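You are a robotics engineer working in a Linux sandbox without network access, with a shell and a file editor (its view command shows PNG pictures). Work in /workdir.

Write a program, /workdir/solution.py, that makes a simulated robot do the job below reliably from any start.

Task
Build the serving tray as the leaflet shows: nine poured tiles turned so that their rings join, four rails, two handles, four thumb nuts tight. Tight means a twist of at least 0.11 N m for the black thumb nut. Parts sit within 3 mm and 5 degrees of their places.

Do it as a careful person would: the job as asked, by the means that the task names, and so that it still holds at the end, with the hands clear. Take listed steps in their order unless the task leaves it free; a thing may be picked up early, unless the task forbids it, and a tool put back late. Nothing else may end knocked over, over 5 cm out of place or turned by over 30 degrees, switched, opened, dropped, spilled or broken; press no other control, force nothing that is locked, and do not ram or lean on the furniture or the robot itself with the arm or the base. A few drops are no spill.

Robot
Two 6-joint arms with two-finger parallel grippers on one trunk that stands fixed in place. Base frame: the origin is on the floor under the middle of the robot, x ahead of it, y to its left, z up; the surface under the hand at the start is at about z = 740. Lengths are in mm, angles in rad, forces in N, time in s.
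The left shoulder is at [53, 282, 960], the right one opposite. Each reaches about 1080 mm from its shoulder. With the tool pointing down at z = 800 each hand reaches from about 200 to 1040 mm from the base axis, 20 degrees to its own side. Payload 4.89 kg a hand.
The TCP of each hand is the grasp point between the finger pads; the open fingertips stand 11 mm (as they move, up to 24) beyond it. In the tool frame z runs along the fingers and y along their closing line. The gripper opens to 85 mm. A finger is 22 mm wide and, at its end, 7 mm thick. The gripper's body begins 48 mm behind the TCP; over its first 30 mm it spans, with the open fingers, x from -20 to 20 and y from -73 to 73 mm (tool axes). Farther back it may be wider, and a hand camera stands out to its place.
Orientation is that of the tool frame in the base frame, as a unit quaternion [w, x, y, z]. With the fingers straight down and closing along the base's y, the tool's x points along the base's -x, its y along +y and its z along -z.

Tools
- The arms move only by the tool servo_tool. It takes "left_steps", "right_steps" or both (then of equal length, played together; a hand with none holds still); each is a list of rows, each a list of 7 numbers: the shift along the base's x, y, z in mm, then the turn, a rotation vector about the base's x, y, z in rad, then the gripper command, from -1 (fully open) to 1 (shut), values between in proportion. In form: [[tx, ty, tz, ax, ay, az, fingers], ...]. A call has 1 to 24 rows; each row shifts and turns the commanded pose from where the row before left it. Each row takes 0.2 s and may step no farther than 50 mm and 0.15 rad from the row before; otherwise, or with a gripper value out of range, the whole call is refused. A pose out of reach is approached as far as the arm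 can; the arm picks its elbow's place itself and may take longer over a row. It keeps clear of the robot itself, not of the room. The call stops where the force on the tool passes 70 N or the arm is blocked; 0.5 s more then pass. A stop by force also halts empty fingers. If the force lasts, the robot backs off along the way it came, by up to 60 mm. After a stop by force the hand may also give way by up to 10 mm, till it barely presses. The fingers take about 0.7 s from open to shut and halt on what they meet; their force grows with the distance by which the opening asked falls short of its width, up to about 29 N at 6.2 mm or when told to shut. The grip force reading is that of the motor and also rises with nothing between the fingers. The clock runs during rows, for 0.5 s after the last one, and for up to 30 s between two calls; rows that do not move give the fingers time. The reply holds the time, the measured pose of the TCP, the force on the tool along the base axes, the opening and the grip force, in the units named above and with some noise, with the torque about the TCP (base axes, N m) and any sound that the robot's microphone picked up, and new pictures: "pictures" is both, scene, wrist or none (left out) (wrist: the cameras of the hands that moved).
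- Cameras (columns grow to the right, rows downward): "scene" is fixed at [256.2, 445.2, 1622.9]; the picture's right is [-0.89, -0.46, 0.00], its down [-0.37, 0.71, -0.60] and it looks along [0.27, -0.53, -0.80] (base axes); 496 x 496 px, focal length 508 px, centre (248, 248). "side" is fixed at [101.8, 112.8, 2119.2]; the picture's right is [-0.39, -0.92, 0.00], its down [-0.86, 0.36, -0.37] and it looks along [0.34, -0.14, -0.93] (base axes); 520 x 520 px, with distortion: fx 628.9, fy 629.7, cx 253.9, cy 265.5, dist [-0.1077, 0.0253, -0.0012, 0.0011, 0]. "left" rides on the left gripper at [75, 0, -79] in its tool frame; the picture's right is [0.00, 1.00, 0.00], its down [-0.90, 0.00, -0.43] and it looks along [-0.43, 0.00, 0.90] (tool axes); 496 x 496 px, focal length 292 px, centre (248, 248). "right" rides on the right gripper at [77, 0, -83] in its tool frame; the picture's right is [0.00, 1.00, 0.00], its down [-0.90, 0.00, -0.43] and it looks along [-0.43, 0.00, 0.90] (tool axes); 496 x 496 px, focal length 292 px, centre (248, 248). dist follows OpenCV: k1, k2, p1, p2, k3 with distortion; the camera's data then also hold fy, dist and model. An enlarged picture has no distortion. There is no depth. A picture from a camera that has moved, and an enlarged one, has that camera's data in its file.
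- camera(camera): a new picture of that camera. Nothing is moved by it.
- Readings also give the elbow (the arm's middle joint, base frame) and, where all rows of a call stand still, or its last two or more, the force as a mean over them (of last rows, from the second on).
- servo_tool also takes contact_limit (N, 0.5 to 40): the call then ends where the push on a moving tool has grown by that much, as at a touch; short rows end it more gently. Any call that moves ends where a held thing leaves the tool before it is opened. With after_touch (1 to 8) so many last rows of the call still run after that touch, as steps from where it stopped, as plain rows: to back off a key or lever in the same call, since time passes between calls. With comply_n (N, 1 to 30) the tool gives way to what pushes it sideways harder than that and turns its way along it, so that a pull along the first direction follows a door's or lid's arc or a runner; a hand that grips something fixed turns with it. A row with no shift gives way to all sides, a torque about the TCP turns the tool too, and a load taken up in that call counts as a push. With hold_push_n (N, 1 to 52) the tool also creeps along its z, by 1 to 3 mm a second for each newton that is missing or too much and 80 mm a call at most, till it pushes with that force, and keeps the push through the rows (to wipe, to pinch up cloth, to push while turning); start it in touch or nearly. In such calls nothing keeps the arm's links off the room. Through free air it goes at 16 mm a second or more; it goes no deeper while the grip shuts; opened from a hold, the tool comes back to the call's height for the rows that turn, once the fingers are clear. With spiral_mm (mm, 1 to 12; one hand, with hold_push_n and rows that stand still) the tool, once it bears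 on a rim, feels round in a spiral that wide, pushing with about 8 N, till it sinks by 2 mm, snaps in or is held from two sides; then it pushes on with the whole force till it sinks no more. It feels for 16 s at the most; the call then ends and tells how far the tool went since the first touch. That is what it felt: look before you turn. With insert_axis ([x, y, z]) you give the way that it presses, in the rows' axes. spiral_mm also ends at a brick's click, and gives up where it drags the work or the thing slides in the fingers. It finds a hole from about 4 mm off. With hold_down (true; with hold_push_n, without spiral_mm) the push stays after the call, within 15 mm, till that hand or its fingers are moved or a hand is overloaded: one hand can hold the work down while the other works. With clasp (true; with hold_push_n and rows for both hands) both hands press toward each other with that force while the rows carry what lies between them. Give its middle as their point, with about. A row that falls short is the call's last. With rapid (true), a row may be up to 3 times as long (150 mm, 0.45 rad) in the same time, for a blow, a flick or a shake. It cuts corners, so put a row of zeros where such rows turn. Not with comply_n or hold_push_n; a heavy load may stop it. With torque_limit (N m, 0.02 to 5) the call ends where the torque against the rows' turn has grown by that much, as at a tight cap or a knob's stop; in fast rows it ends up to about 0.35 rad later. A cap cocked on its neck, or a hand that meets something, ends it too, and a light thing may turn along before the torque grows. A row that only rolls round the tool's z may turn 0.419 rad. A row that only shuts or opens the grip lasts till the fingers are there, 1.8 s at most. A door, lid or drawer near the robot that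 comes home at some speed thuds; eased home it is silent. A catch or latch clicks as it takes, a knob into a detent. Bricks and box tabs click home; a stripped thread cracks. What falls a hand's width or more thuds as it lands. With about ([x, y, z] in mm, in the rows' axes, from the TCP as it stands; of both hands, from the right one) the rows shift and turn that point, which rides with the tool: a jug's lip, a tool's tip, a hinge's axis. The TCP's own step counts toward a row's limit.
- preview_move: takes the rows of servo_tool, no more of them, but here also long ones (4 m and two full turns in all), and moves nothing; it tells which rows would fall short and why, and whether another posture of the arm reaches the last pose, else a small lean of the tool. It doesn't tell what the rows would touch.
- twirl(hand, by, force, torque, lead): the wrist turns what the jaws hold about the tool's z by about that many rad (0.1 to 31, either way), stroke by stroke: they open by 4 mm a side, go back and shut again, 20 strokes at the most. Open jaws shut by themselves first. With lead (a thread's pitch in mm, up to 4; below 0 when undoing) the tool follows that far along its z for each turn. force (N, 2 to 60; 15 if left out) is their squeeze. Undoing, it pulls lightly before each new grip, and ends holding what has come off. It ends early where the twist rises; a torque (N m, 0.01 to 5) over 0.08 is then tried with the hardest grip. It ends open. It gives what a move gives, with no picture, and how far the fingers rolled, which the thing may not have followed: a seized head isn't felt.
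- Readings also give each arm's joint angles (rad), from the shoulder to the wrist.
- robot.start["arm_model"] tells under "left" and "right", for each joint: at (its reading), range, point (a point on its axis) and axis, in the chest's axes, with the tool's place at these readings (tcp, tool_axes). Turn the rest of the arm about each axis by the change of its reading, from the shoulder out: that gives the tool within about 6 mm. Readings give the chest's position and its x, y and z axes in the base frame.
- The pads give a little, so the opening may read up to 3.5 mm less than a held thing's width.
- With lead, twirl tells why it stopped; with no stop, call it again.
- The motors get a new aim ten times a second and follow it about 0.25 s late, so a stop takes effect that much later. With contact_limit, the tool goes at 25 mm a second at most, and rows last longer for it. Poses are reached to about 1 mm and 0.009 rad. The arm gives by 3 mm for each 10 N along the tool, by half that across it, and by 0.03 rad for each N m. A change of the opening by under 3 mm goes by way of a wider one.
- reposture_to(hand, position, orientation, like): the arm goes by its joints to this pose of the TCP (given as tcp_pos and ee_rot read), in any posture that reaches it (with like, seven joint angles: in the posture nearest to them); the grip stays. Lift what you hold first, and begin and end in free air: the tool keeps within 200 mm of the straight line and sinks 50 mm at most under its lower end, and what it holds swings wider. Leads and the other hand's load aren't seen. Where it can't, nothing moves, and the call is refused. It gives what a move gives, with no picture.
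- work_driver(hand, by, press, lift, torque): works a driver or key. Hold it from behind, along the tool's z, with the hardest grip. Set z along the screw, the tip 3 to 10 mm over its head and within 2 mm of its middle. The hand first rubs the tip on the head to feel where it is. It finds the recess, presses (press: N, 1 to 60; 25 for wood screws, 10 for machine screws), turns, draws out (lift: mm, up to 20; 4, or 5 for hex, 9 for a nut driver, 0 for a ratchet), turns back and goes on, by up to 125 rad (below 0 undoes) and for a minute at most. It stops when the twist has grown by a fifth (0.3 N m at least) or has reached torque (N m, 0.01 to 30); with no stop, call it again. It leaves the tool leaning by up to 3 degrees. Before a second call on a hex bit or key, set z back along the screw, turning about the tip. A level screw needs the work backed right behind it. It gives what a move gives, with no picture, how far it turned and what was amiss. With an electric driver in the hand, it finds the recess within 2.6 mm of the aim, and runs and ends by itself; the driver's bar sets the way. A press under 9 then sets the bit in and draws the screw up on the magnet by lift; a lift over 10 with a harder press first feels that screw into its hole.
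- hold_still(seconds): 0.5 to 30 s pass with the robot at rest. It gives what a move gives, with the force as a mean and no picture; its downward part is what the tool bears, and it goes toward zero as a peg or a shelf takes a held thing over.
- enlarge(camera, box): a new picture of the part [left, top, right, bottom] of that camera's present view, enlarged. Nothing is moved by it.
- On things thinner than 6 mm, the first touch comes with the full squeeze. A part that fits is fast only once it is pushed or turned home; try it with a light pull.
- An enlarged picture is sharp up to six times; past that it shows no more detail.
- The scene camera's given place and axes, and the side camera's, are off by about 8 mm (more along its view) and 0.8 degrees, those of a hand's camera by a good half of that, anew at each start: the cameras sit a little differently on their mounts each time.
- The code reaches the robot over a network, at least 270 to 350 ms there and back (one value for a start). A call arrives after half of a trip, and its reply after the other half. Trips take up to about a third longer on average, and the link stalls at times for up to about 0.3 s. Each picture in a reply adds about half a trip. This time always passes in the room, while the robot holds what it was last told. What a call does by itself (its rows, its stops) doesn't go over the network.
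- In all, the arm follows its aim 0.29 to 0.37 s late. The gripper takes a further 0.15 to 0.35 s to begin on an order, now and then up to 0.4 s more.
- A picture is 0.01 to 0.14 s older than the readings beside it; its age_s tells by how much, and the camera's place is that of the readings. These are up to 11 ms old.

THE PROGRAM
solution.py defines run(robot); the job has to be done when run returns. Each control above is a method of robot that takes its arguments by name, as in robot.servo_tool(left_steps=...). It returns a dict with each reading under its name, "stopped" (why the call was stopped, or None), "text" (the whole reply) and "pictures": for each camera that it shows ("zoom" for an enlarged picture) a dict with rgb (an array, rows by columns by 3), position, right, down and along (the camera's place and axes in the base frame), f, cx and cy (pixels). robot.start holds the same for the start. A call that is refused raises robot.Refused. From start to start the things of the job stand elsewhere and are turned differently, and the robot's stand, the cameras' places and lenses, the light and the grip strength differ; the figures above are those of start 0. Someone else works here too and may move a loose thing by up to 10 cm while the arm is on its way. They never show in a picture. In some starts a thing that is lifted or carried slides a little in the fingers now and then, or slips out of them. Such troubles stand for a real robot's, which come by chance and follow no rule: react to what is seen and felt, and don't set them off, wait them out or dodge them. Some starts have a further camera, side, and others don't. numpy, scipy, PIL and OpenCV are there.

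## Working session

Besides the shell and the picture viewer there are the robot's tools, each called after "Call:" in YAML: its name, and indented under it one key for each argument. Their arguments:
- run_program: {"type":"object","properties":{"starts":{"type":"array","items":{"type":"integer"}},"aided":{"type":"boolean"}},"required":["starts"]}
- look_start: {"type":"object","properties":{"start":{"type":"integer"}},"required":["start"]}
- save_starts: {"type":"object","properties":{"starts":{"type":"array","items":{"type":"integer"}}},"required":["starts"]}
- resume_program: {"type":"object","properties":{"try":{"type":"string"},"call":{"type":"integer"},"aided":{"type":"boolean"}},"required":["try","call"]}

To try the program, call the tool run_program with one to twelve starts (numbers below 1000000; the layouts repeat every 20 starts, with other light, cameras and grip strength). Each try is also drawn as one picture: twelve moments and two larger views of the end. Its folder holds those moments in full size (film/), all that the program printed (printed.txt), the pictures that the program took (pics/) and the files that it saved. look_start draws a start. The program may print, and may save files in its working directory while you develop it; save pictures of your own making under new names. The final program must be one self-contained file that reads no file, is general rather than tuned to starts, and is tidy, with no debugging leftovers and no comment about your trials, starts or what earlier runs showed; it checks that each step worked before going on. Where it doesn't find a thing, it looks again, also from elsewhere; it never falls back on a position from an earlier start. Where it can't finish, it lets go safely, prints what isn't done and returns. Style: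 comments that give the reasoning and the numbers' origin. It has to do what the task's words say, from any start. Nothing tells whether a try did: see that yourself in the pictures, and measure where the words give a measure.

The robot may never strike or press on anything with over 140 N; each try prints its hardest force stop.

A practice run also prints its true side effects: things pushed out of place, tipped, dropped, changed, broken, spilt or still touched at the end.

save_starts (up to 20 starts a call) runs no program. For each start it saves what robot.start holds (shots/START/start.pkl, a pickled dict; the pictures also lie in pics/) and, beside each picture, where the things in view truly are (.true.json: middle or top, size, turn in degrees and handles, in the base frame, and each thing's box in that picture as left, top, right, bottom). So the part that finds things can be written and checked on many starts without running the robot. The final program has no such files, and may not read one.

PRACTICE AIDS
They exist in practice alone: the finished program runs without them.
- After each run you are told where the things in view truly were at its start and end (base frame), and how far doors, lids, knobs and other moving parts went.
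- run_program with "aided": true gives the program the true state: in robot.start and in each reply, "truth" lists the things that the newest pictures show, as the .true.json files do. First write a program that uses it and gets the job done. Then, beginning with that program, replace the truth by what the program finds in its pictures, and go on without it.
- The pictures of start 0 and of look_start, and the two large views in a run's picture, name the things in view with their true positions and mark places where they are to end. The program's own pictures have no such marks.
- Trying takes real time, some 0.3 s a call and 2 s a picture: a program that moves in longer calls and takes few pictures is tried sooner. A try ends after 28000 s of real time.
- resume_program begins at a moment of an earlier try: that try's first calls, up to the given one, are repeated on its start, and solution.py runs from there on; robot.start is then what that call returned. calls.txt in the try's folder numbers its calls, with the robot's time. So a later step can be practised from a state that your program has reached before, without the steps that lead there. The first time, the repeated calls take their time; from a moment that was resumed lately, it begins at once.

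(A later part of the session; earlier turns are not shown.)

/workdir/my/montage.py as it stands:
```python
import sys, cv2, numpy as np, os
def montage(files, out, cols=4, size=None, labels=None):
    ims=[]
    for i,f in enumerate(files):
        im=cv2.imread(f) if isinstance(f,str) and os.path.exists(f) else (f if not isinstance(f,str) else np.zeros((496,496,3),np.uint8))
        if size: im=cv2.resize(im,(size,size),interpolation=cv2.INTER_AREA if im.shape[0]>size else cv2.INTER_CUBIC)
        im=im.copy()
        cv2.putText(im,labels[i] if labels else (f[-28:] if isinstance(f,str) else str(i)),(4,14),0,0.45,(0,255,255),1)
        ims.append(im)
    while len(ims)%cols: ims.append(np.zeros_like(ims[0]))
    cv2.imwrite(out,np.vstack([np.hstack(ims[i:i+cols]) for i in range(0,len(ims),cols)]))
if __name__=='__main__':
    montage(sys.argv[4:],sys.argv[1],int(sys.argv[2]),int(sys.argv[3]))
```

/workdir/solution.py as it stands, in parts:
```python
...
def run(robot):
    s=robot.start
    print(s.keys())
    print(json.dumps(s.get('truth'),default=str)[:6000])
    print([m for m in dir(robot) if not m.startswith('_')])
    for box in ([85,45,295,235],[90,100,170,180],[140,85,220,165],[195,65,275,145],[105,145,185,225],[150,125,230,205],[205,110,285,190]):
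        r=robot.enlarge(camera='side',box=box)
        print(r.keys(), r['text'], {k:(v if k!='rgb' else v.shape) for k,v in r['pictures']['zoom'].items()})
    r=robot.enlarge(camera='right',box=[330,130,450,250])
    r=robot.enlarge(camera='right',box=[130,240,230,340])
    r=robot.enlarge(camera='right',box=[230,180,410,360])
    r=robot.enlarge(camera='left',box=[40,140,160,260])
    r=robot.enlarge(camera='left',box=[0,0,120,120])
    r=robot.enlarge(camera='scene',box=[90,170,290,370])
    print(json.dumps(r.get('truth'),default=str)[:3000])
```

View /workdir/my/m1.png

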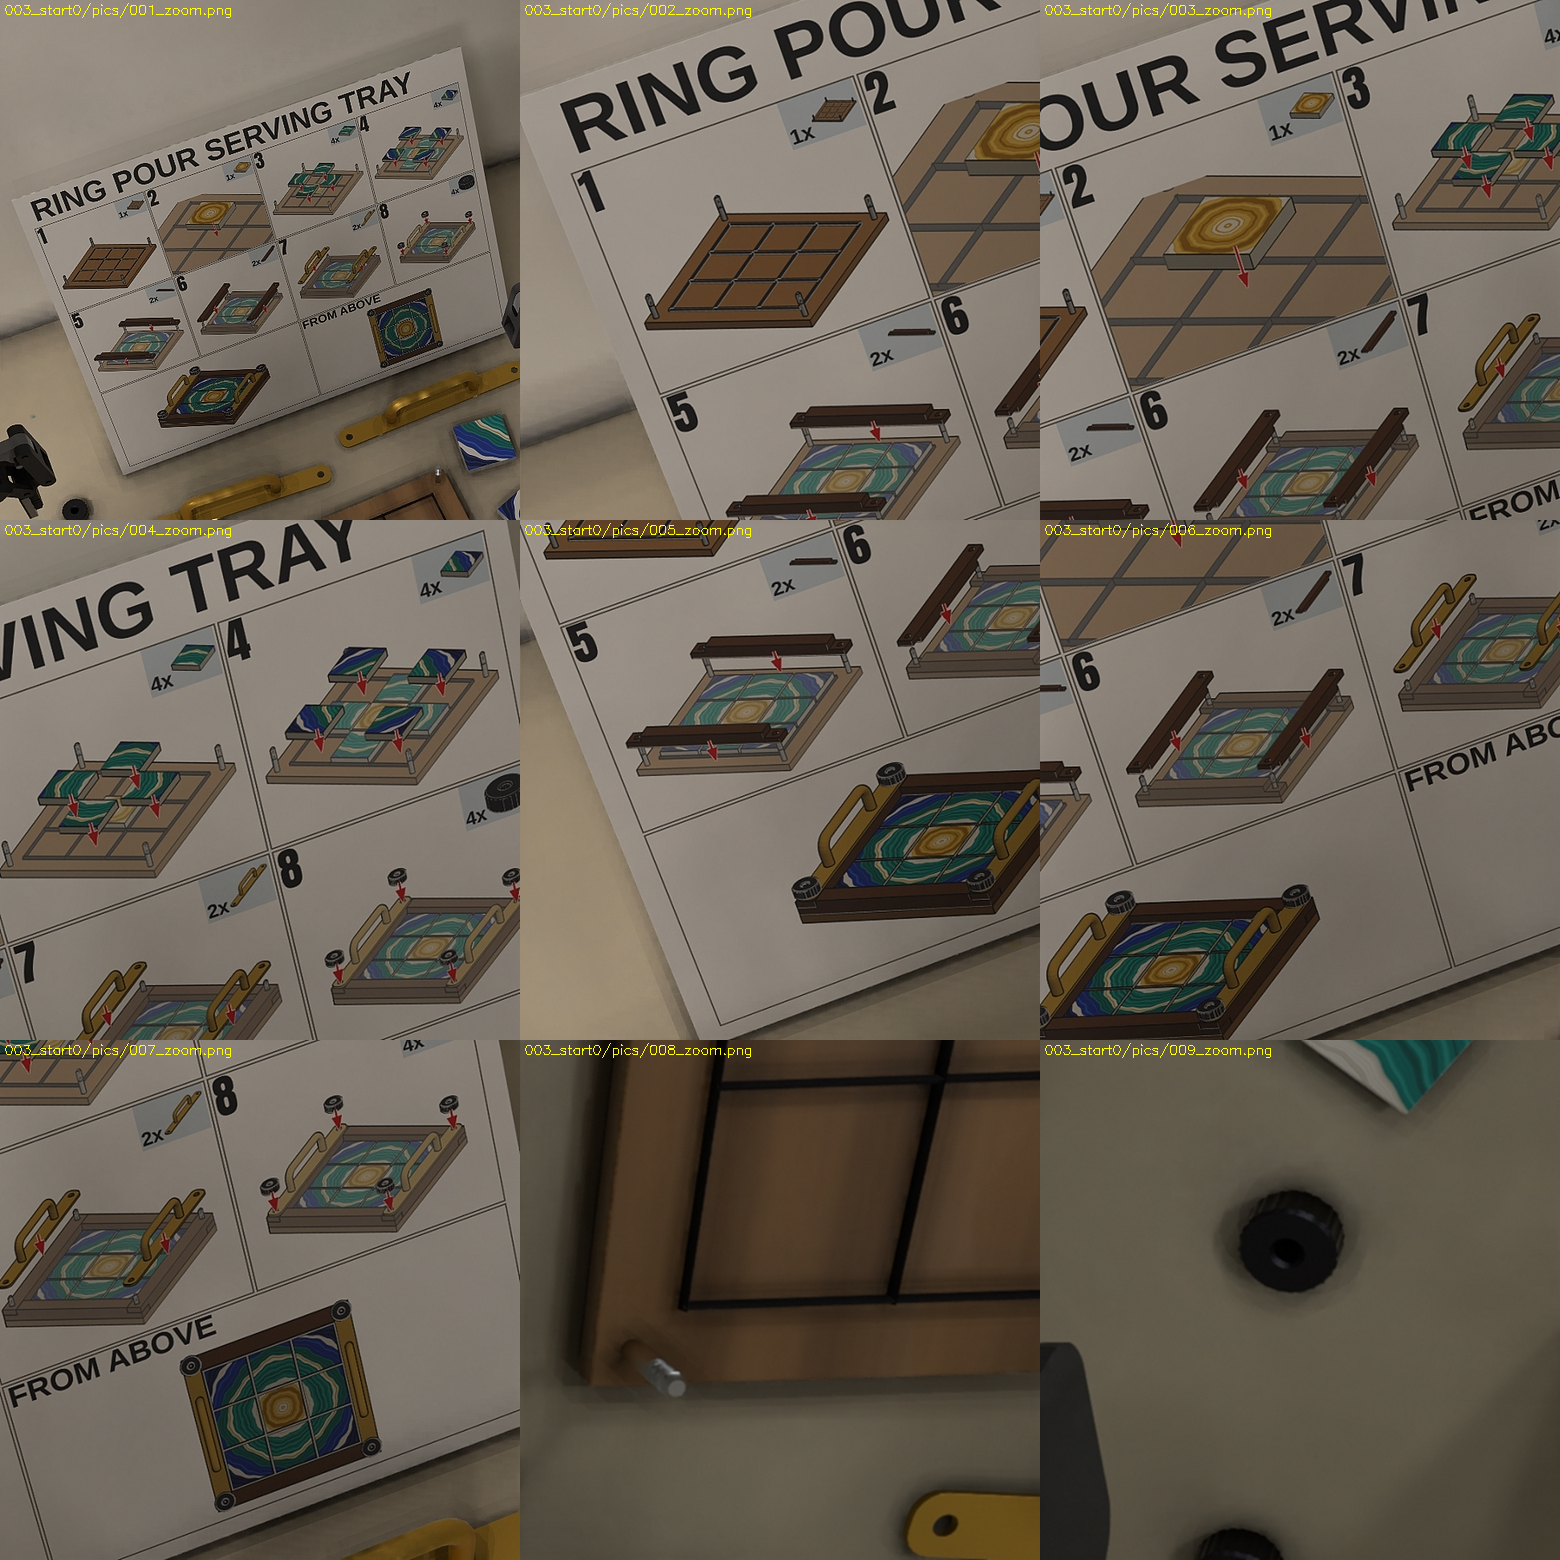

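View /workdir/my/m2.png

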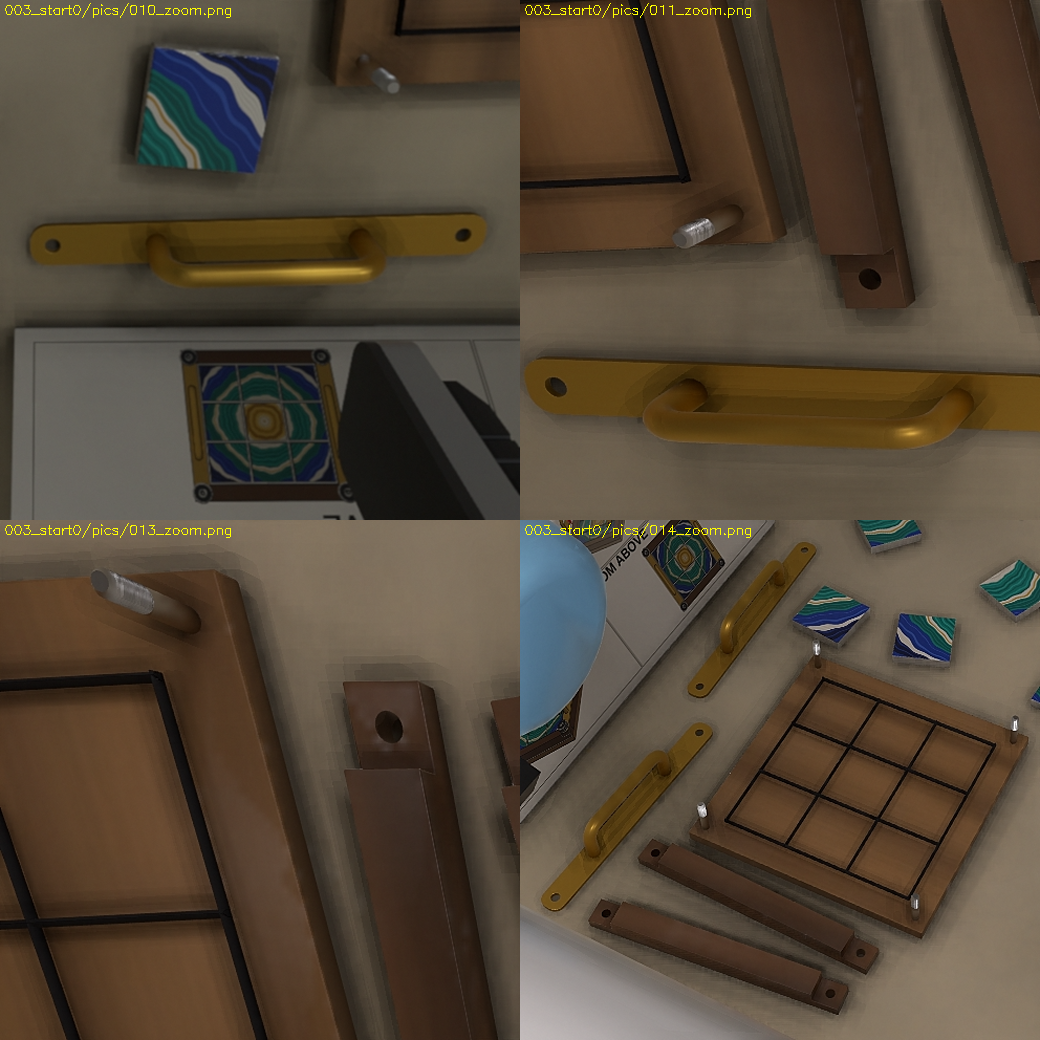

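```bash
cd /workdir; cat > my/geo.py <<'E'
import numpy as np, cv2, json, pickle
def load(path):
    c=json.load(open(path.replace('.png','.json')))
    c={k:(np.array(v) if isinstance(v,list) else v) for k,v in c.items()}
    c['rgb']=cv2.imread(path)[:,:,::-1].copy()
    return c
def proj(c,P):
    d=np.asarray(P,float)-c['position']
    x=d@c['right']/(d@c['along']); y=d@c['down']/(d@c['along'])
    if 'dist' in c:
        k1,k2,p1,p2,k3=c['dist']; r2=x*x+y*y; s=1+k1*r2+k2*r2*r2+k3*r2**3
        x,y=x*s+2*p1*x*y+p2*(r2+2*x*x), y*s+p1*(r2+2*y*y)+2*p2*x*y
    return np.stack([c['cx']+c['f']*x,c['cy']+c.get('fy',c['f'])*y],-1)
def ray(c,u,v):
    return c['along']+c['right']*(u-c['cx'])/c['f']+c['down']*(v-c['cy'])/c['f']
def hit(c,u,v,z):
    r=ray(c,u,v); return c['position']+r*(z-c['position'][2])/r[2]
def top(c,x0,x1,y0,y1,z,s):
    xs=np.arange(x1,x0,-s); ys=np.arange(y1,y0,-s)
    X,Y=np.meshgrid(xs,ys,indexing='ij')
    uv=proj(c,np.stack([X,Y,np.full_like(X,z,dtype=float)],-1)).astype(np.float32)
    return cv2.remap(c['rgb'],uv[...,0]-.5,uv[...,1]-.5,cv2.INTER_CUBIC)
E
python3 - <<'E'
import sys; sys.path.insert(0,'my')
from geo import *
ims=[]
for i in range(20):
    d=pickle.load(open(f'shots/{i}/start.pkl','rb'))
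    im=top(d['pictures']['side'],150,950,-600,500,745,2.75)[:,:,::-1].copy()
    im=cv2.convertScaleAbs(im,alpha=1.4)
    for x in range(200,950,100):
        r=int((950-x)/2.75); cv2.line(im,(0,r),(6,r),(0,255,255),1); cv2.putText(im,str(x),(8,r+3),0,0.3,(0,255,255),1)
    for y in range(-500,500,100):
        r=int((500-y)/2.75); cv2.line(im,(r,im.shape[0]-6),(r,im.shape[0]),(0,255,255),1); cv2.putText(im,str(y),(r-10,im.shape[0]-8),0,0.3,(0,255,255),1)
    cv2.putText(im,str(i),(30,15),0,0.6,(0,0,255),2)
    ims.append(im)
cv2.imwrite('my/m1.png',np.vstack([np.hstack(ims[i:i+4]) for i in range(0,20,4)]))
E
```

```text
(no output)
```

View /workdir/my/m1.png

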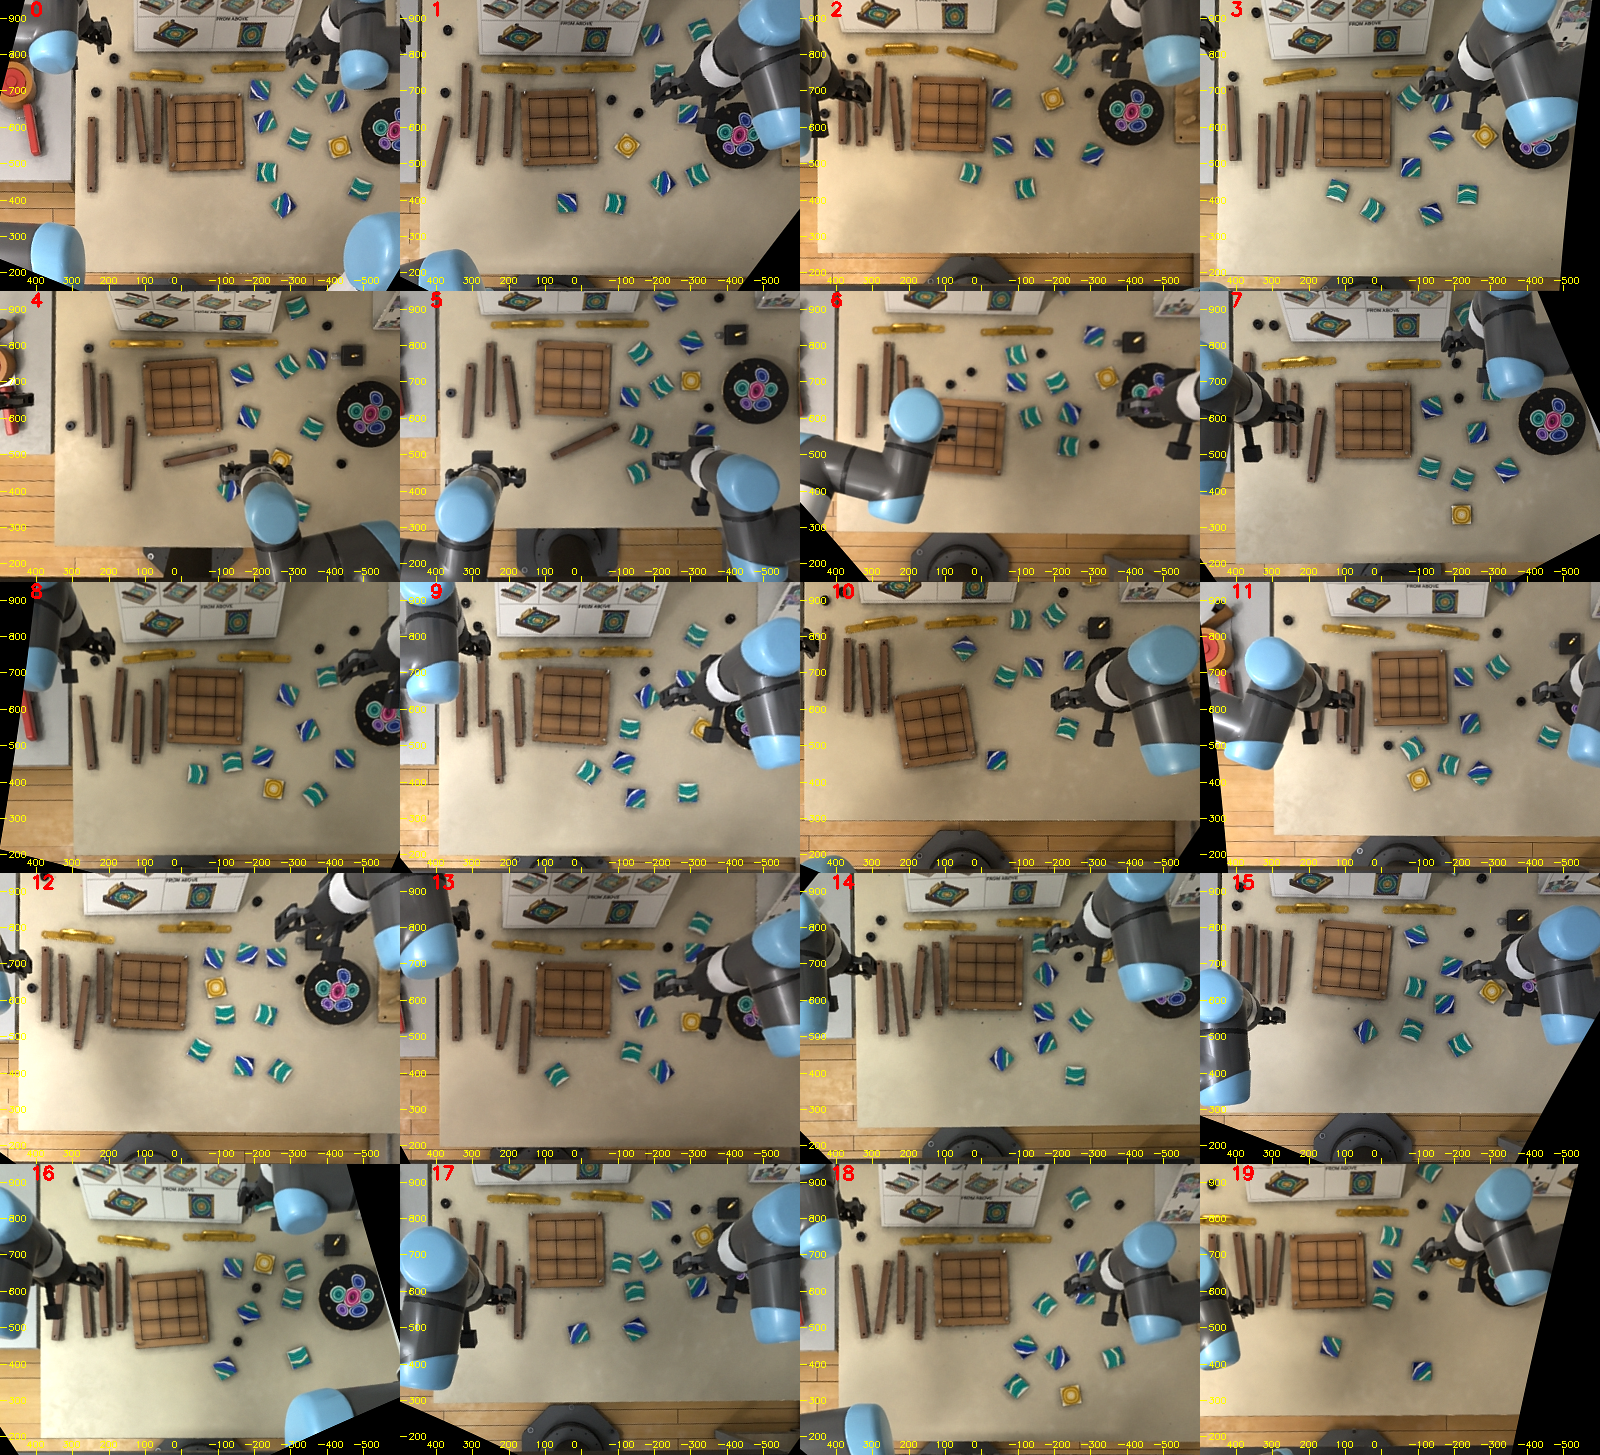

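```bash
cd /workdir; python3 - <<'E'
import pickle, numpy as np
from scipy.spatial.transform import Rotation as R
np.set_printoptions(precision=4,suppress=True,linewidth=200)
for i in range(0,20,2):
    d=pickle.load(open(f'shots/{i}/start.pkl','rb'))
    for h in ('left','right'):
        q=d[h+'_ee_rot']; Rt=R.from_quat(q[1:]+q[:1]).as_matrix(); c=d['pictures'][h]
        print(i,h,Rt.T@(c['position']-d[h+'_tcp_pos']),Rt.T@c['right'],Rt.T@c['along'],c['f'],c['cx'],c['cy'], 'dist' in c)
E
cat > solution.py <<'E'
import json, pickle, numpy as np
from scipy.spatial.transform import Rotation as R
DOWN=np.diag([-1.,1,-1])
def rot(yaw,tilt=0.,roll=0.):
    return R.from_euler('z',yaw,degrees=True).as_matrix()@R.from_euler('y',tilt,degrees=True).as_matrix()@R.from_euler('x',roll,degrees=True).as_matrix()@DOWN
class Arm:
    def __init__(s,robot,h):
        s.robot=robot; s.h=h; s.g=-1; s.read(robot.start); s.p=s.mp.copy(); s.R=s.mR.copy()
    def read(s,r):
        q=r[s.h+'_ee_rot']; s.mR=R.from_quat(q[1:]+q[:1]).as_matrix(); s.mp=np.array(r[s.h+'_tcp_pos']); s.r=r
    def move(s,p,Rm=None,g=None,still=2,**kw):
        Rm=s.R if Rm is None else Rm
        if g is not None: s.g=g
        d=np.array(p,float)-s.p; w=R.from_matrix(Rm@s.R.T).as_rotvec()
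        n=max(1,int(np.ceil(max(np.linalg.norm(d)/40,np.linalg.norm(w)/.14))))
        rows=[list(d/n)+list(w/n)+[s.g]]*n+[[0]*6+[s.g]]*still
        for i in range(0,len(rows),24):
            r=s.robot.servo_tool(**{s.h+'_steps':rows[i:i+24]},**kw)
        s.p=np.array(p,float); s.R=Rm; s.read(r)
        print(s.h,'to',s.p,'err',(s.mp-s.p).round(1),np.round(R.from_matrix(s.mR@Rm.T).as_rotvec(),4),r['stopped'],r['time_s'],r[s.h+'_joint angles'])
        return r
def run(robot):
    log=[]
    L=Arm(robot,'left'); Rr=Arm(robot,'right')
    def shot(a,boxes=()):
        r=a.r; log.append((a.h,{k:v for k,v in r.items() if k!='pictures'},r['pictures'][a.h]))
        for b in boxes:
            z=robot.enlarge(camera=a.h,box=list(b)); log.append((a.h,None,z['pictures']['zoom']))
    def box(c,P,half):
        d=np.array(P)-c['position']; u=c['cx']+c['f']*d@c['right']/(d@c['along']); v=c['cy']+c['f']*d@c['down']/(d@c['along'])
        u=int(np.clip(u,half,496-half)); v=int(np.clip(v,half,496-half)); return [u-half,v-half,u+half,v+half]
    B=np.array([588,-68,750.])
    a=Rr
    for yaw,off,z in ((0,(0,0),900),(70,(0,0),900),(-70,(0,0),900),(0,(-50,50),860),(30,(20,-30),960),(-40,(-40,40),870)):
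        r=a.move([B[0]+off[0],B[1]+off[1],z],rot(yaw),pictures='wrist')
        c=r['pictures'][a.h]
        shot(a,[box(c,B,140)]+[box(c,B+[88*i,88*j,12],42) for i,j in((1,1),(-1,-1))])
    print(a.r['text'])
    # tiles
    for P in ([548,-435],[570,-322],[615,-228]):
        r=a.move([P[0]+20,P[1],830],rot(0),pictures='wrist'); shot(a,[box(r['pictures'][a.h],P+[745],70)])
    a.move([560,-400,950],rot(0))
    a=L
    for yaw,off,z in ((0,(0,0),900),(60,(0,0),900),(-70,(0,0),900),(0,(-50,50),860)):
        r=a.move([B[0]+off[0],B[1]+off[1],z],rot(yaw),pictures='wrist')
        c=r['pictures'][a.h]
        shot(a,[box(c,B,140)])
    for yaw,P in ((0,[600,130]),(0,[520,200]),(-60,[560,100]),(-80,[680,130]),(0,[700,120])):
        r=a.move(P+[850],rot(yaw),pictures='wrist'); c=r['pictures'][a.h]
        shot(a,[box(c,Q,62) for Q in ([520,130,745],[690,130,745],[740,90,745])])
    pickle.dump(log,open('log.pkl','wb'))
E
```

```text
0 left [ 74.6   0.1 -79. ] [0.0008 1.     0.0007] [-0.4299 -0.0003  0.9029] 292.1 248.0 248.0 False
0 right [ 76.5  -0.2 -83.1] [0.0005 1.     0.0005] [-0.4299 -0.0002  0.9029] 292.1 248.0 248.0 False
2 left [ 77.5  -0.3 -83.4] [-0.0001  1.     -0.0011] [-0.4319  0.001   0.9019] 292.1 248.0 248.0 False
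2 right [ 77.4   0.6 -83.5] [-0.0001  1.     -0.0009] [-0.4321  0.0009  0.9019] 292.1 248.0 248.0 False
4 left [ 76.8  -0.4 -83.4] [0.0006 1.     0.0003] [-0.4303  0.      0.9026] 292.1 248.0 248.0 False
4 right [ 77.1  -0.3 -83.3] [0.0004 1.     0.    ] [-0.4303  0.0002  0.9027] 292.1 248.0 248.0 False
6 left [ 76.6   0.1 -83.7] [-0.0002  1.     -0.001 ] [-0.4307  0.0008  0.9025] 292.1 248.0 248.0 False
6 right [ 76.4  -0.1 -83.3] [-0.0001  1.     -0.0012] [-0.4307  0.001   0.9025] 292.1 248.0 248.0 False
8 left [ 77.2   0.2 -83.7] [0.0019 1.     0.0009] [-0.4315  0.      0.9021] 292.1 248.0 248.0 False
8 right [ 77.2324   0.3211 -83.4563] [ 0.0004  1.     -0.0002] [-0.4311  0.0003  0.9024] 292.1 248.0 248.0 False
10 left [ 77.   -0.4 -83.6] [ 0.0016  1.     -0.0006] [-0.43    0.0013  0.9028] 292.1 248.0 248.0 False
10 right [ 77.1   0.  -83.1] [ 0.0017  1.     -0.0008] [-0.4301  0.0015  0.9028] 292.1 248.0 248.0 False
12 left [ 77.2   0.4 -83.5] [-0.0015  1.      0.0014] [-0.4316 -0.0019  0.9021] 292.1 248.0 248.0 False
12 right [ 76.9   0.8 -83.6] [-0.0011  1.      0.0014] [-0.431  -0.0016  0.9023] 292.1 248.0 248.0 False
14 left [ 76.8  -0.2 -83.7] [0.0004 1.     0.0008] [-0.4296 -0.0006  0.903 ] 292.1 248.0 248.0 False
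14 right [ 77.1  -0.4 -83.8] [0.0002 1.     0.0005] [-0.429  -0.0004  0.9033] 292.1 248.0 248.0 False
16 left [ 77.2   0.  -83.4] [-0.0012  1.      0.0018] [-0.4301 -0.0021  0.9028] 292.1 248.0 248.0 False
16 right [ 77.6  -0.1 -83.3] [-0.0011  1.      0.0016] [-0.4297 -0.002   0.903 ] 292.1 248.0 248.0 False
18 left [ 77.1   0.4 -83.7] [0.0013 1.     0.    ] [-0.4306  0.0006  0.9026] 292.1 248.0 248.0 False
18 right [ 76.5   0.6 -83.4] [ 0.0011  1.     -0.0001] [-0.4308  0.0005  0.9024] 292.1 248.0 248.0 False
```

Call:
run_program:
  starts: [0]

```text
start 0: the program ran to its end; ended at 79 s after 59 calls; force stops 0; side effects: none; picture: runs/004_start0/film.png
truly, at the start (base frame, mm): 
truly, at the end (base frame, mm): 
1.573, 1.164]
time_s: 27.4
left_tcp_pos: [652.8, 253.6, 1047.6]
left_ee_rot: [0.0, 0.0, 1.0, 0.0]
left_wrist_force: [0.2, -0.6, -1.1]
left_mean force: [-0.13, 0.08, 0.11]
left_moment: [0.0, 0.02, 0.01]
left_grip_width: 85.1
left_finger_force: 0.1
left_joint angles: [0.054, 0.279, 0.0, 1.496, 1.773, 1.571, 0.054]
left_elbow: [176.0, 407.3, 1369.9]
right_tcp_pos: [547.4, -26.9, 869.3]
right_ee_rot: [0.0, 0.343, 0.939, -0.001]
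right_wrist_force: [1.3, -0.2, 0.1]
right_mean force: [-0.12, -0.03, -0.09]
right_moment: [0.02, -0.02, 0.01]
right_grip_width: 85.0
right_finger_force: 0.2
right_joint angles: [0.464, 0.469, 0.0, 1.721, 2.19, 1.573, 1.164]
right_elbow: [230.7, -327.3, 1339.0]
right joints allow a turn about the tool's z of: [1.745, -4.189]
chest position: [0.1, 0.0, 959.9]
chest axes: [[1.0, 0.0, 0.0], [0.0, 1.0, 0.0], [0.0, 0.0, 1.0]]
right to [ 568. -435.  830.] err [-2.9 -1.8  1.5] [ 0.002 -0.004  0.002] None 32.6 [-0.302, 0.302, 0.0, 2.112, 2.416, 1.569, -0.304]
right to [ 590. -322.  830.] err [-2.5  2.2  2.2] [ 0.002 -0.004  0.002] None 35.3 [-0.065, 0.358, 0.0, 2.023, 2.384, 1.569, -0.066]
right to [ 635. -228.  830.] err [-2.3  0.9  1.3] [ 0.002 -0.004  0.002] None 37.9 [0.101, 0.483, 0.0, 1.822, 2.309, 1.571, 0.099]
right to [ 560. -400.  950.] err [-1.4  1.2  1.4] [ 0.002 -0.004  0.002] None 41.1 [-0.23, 0.087, 0.0, 1.99, 2.08, 1.569, -0.232]
left to [588. -68. 900.] err [-1.6  0.4 -0.7] [0. 0. 0.] None 44.3 [0.559, 0.625, 0.0, 1.375, 2.0, 1.571, 0.56]
left to [588. -68. 900.] err [-0.1  0.8  0.3] [ 0.      0.     -0.0027] None 47.9 [0.559, 0.625, 0.0, 1.372, 1.997, 1.571, 1.602]
left to [588. -68. 900.] err [0.3 0.  0.1] [-0.0016  0.0011  0.0019] None 53.3 [0.557, 0.628, 0.0, 1.368, 1.995, 1.569, -0.661]
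left to [538. -18. 860.] err [0.3 1.3 1.3] [0.    0.    0.004] None 57.1 [0.531, 0.524, 0.0, 1.658, 2.183, 1.571, 0.534]
left to [600. 130. 850.] err [1.2 0.7 0.3] [0.    0.    0.002] None 60.2 [0.271, 0.473, 0.0, 1.777, 2.25, 1.571, 0.272]
left to [520. 200. 850.] err [ 0.7 -0.6 -0.4] [0.    0.    0.002] None 63.8 [0.182, 0.276, 0.0, 2.082, 2.358, 1.571, 0.183]
left to [560. 100. 850.] err [-0.4  1.8  0.5] [ 0.0037  0.0025 -0.    ] None 68.4 [0.34, 0.433, 0.0, 1.84, 2.271, 1.573, -0.707]
left to [680. 130. 850.] err [-0.8  0.1 -1. ] [ 0.0015 -0.0013 -0.0017] None 72.2 [0.241, 0.611, 0.0, 1.546, 2.159, 1.573, -1.157]
left to [700. 120. 850.] err [-0.7  0.9  0.7] [-0.002  0.     0.004] None 77.2 [0.246, 0.654, 0.0, 1.466, 2.121, 1.569, 0.25]
```

```bash
cd /workdir; ls runs/004_start0 runs/004_start0/pics | tr '\n' ' '; head -7 runs/004_start0/printed.txt; python3 - <<'E'
import pickle, numpy as np, sys, cv2
sys.path.insert(0,'my')
from montage import montage
log=pickle.load(open('runs/004_start0/log.pkl','rb'))
print(len(log))
ims=[l[2]['rgb'][:,:,::-1] for l in log]
idx=[0,1,2,3,5,9,24,25,27]
montage([ims[i] for i in idx],'my/m1.png',3,496,[str(i) for i in idx])
idx=[38,39,40,43,47,48,52,53,57]
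montage([ims[i] for i in idx],'my/m2.png',3,496,[str(i) for i in idx])
E
```

```text
runs/004_start0: calls.txt film film.png log.pkl pics printed.txt solution.py  runs/004_start0/pics: 000_left.json 000_left.png 000_right.json 000_right.png 000_scene.json 000_scene.png 000_side.json 000_side.png 001_right.json 001_right.png 002_zoom.json 002_zoom.png 003_zoom.json 003_zoom.png 004_zoom.json 004_zoom.png 005_right.json 005_right.png 007_zoom.json 007_zoom.png 008_zoom.json 008_zoom.png 009_zoom.json 009_zoom.png 010_right.json 010_right.png 012_zoom.json 012_zoom.png 013_zoom.json 013_zoom.png 014_zoom.json 014_zoom.png 015_right.json 015_right.png 016_zoom.json 016_zoom.png 018_zoom.json 018_zoom.png 019_zoom.json 019_zoom.png 020_right.json 020_right.png 021_zoom.json 021_zoom.png 022_zoom.json 022_zoom.png 023_zoom.json 023_zoom.png 024_right.json 024_right.png 026_zoom.json 026_zoom.png 027_zoom.json 027_zoom.png 028_zoom.json 028_zoom.png 029_right.json 029_right.png 030_zoom.json 030_zoom.png 032_right.json 032_right.png 033_zoom.json 033_zoom.png 034_right.json 034_right.png 035_zoom.json 035_zoom.png 038_left.json 038_left.png 039_zoom.json 039_zoom.png 040_left.json 040_left.png 042_zoom.json 042_zoom.png 043_left.json 043_left.png 045_zoom.json 045_zoom.png 046_left.json 046_left.png 047_zoom.json 047_zoom.png 048_left.json 048_left.png 050_zoom.json 050_zoom.png 051_zoom.json 051_zoom.png 052_zoom.json 052_zoom.png 053_left.json 053_left.png 054_zoom.json 054_zoom.png 055_zoom.json 055_zoom.png 056_zoom.json 056_zoom.png 057_left.json 057_left.png 059_zoom.json 059_zoom.png 060_zoom.json 060_zoom.png 061_zoom.json 061_zoom.png 062_left.json 062_left.png 063_zoom.json 063_zoom.png 064_zoom.json 064_zoom.png 065_zoom.json 065_zoom.png 067_left.json 067_left.png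 068_zoom.json 068_zoom.png 069_zoom.json 069_zoom.png 070_zoom.json 070_zoom.png right to [588. -68. 900.] err [ 0.8  0.6 -3. ] [0. 0. 0.] None 2.5 [0.375, 0.454, 0.0, 1.663, 2.115, 1.571, 0.375]
right to [588. -68. 900.] err [0.5 0.7 0. ] [0.0016 0.0011 0.0009] None 7.3 [0.375, 0.449, 0.0, 1.66, 2.107, 1.569, -0.846]
right to [588. -68. 900.] err [0.2 0.2 0.3] [-0.0016  0.0011 -0.0009] None 13.9 [0.375, 0.449, 0.0, 1.66, 2.107, 1.571, 1.599]
right to [538. -18. 860.] err [-0.1  0.4  1. ] [0.002 0.002 0.002] None 18.8 [0.483, 0.478, 0.0, 1.731, 2.21, 1.569, 0.482]
right to [608. -98. 960.] err [0.5 0.6 1.6] [-0.0024  0.0014  0.0022] None 22.6 [0.321, 0.387, 0.0, 1.574, 1.958, 1.574, -0.204]
right to [548. -28. 870.] err [-0.6  1.1 -0.7] [-0.0019  0.0007 -0.0023] None 27.4 [0.464, 0.469, 0.0, 1.721, 2.19, 1.573, 1.164]
time_s: 27.4
58
```

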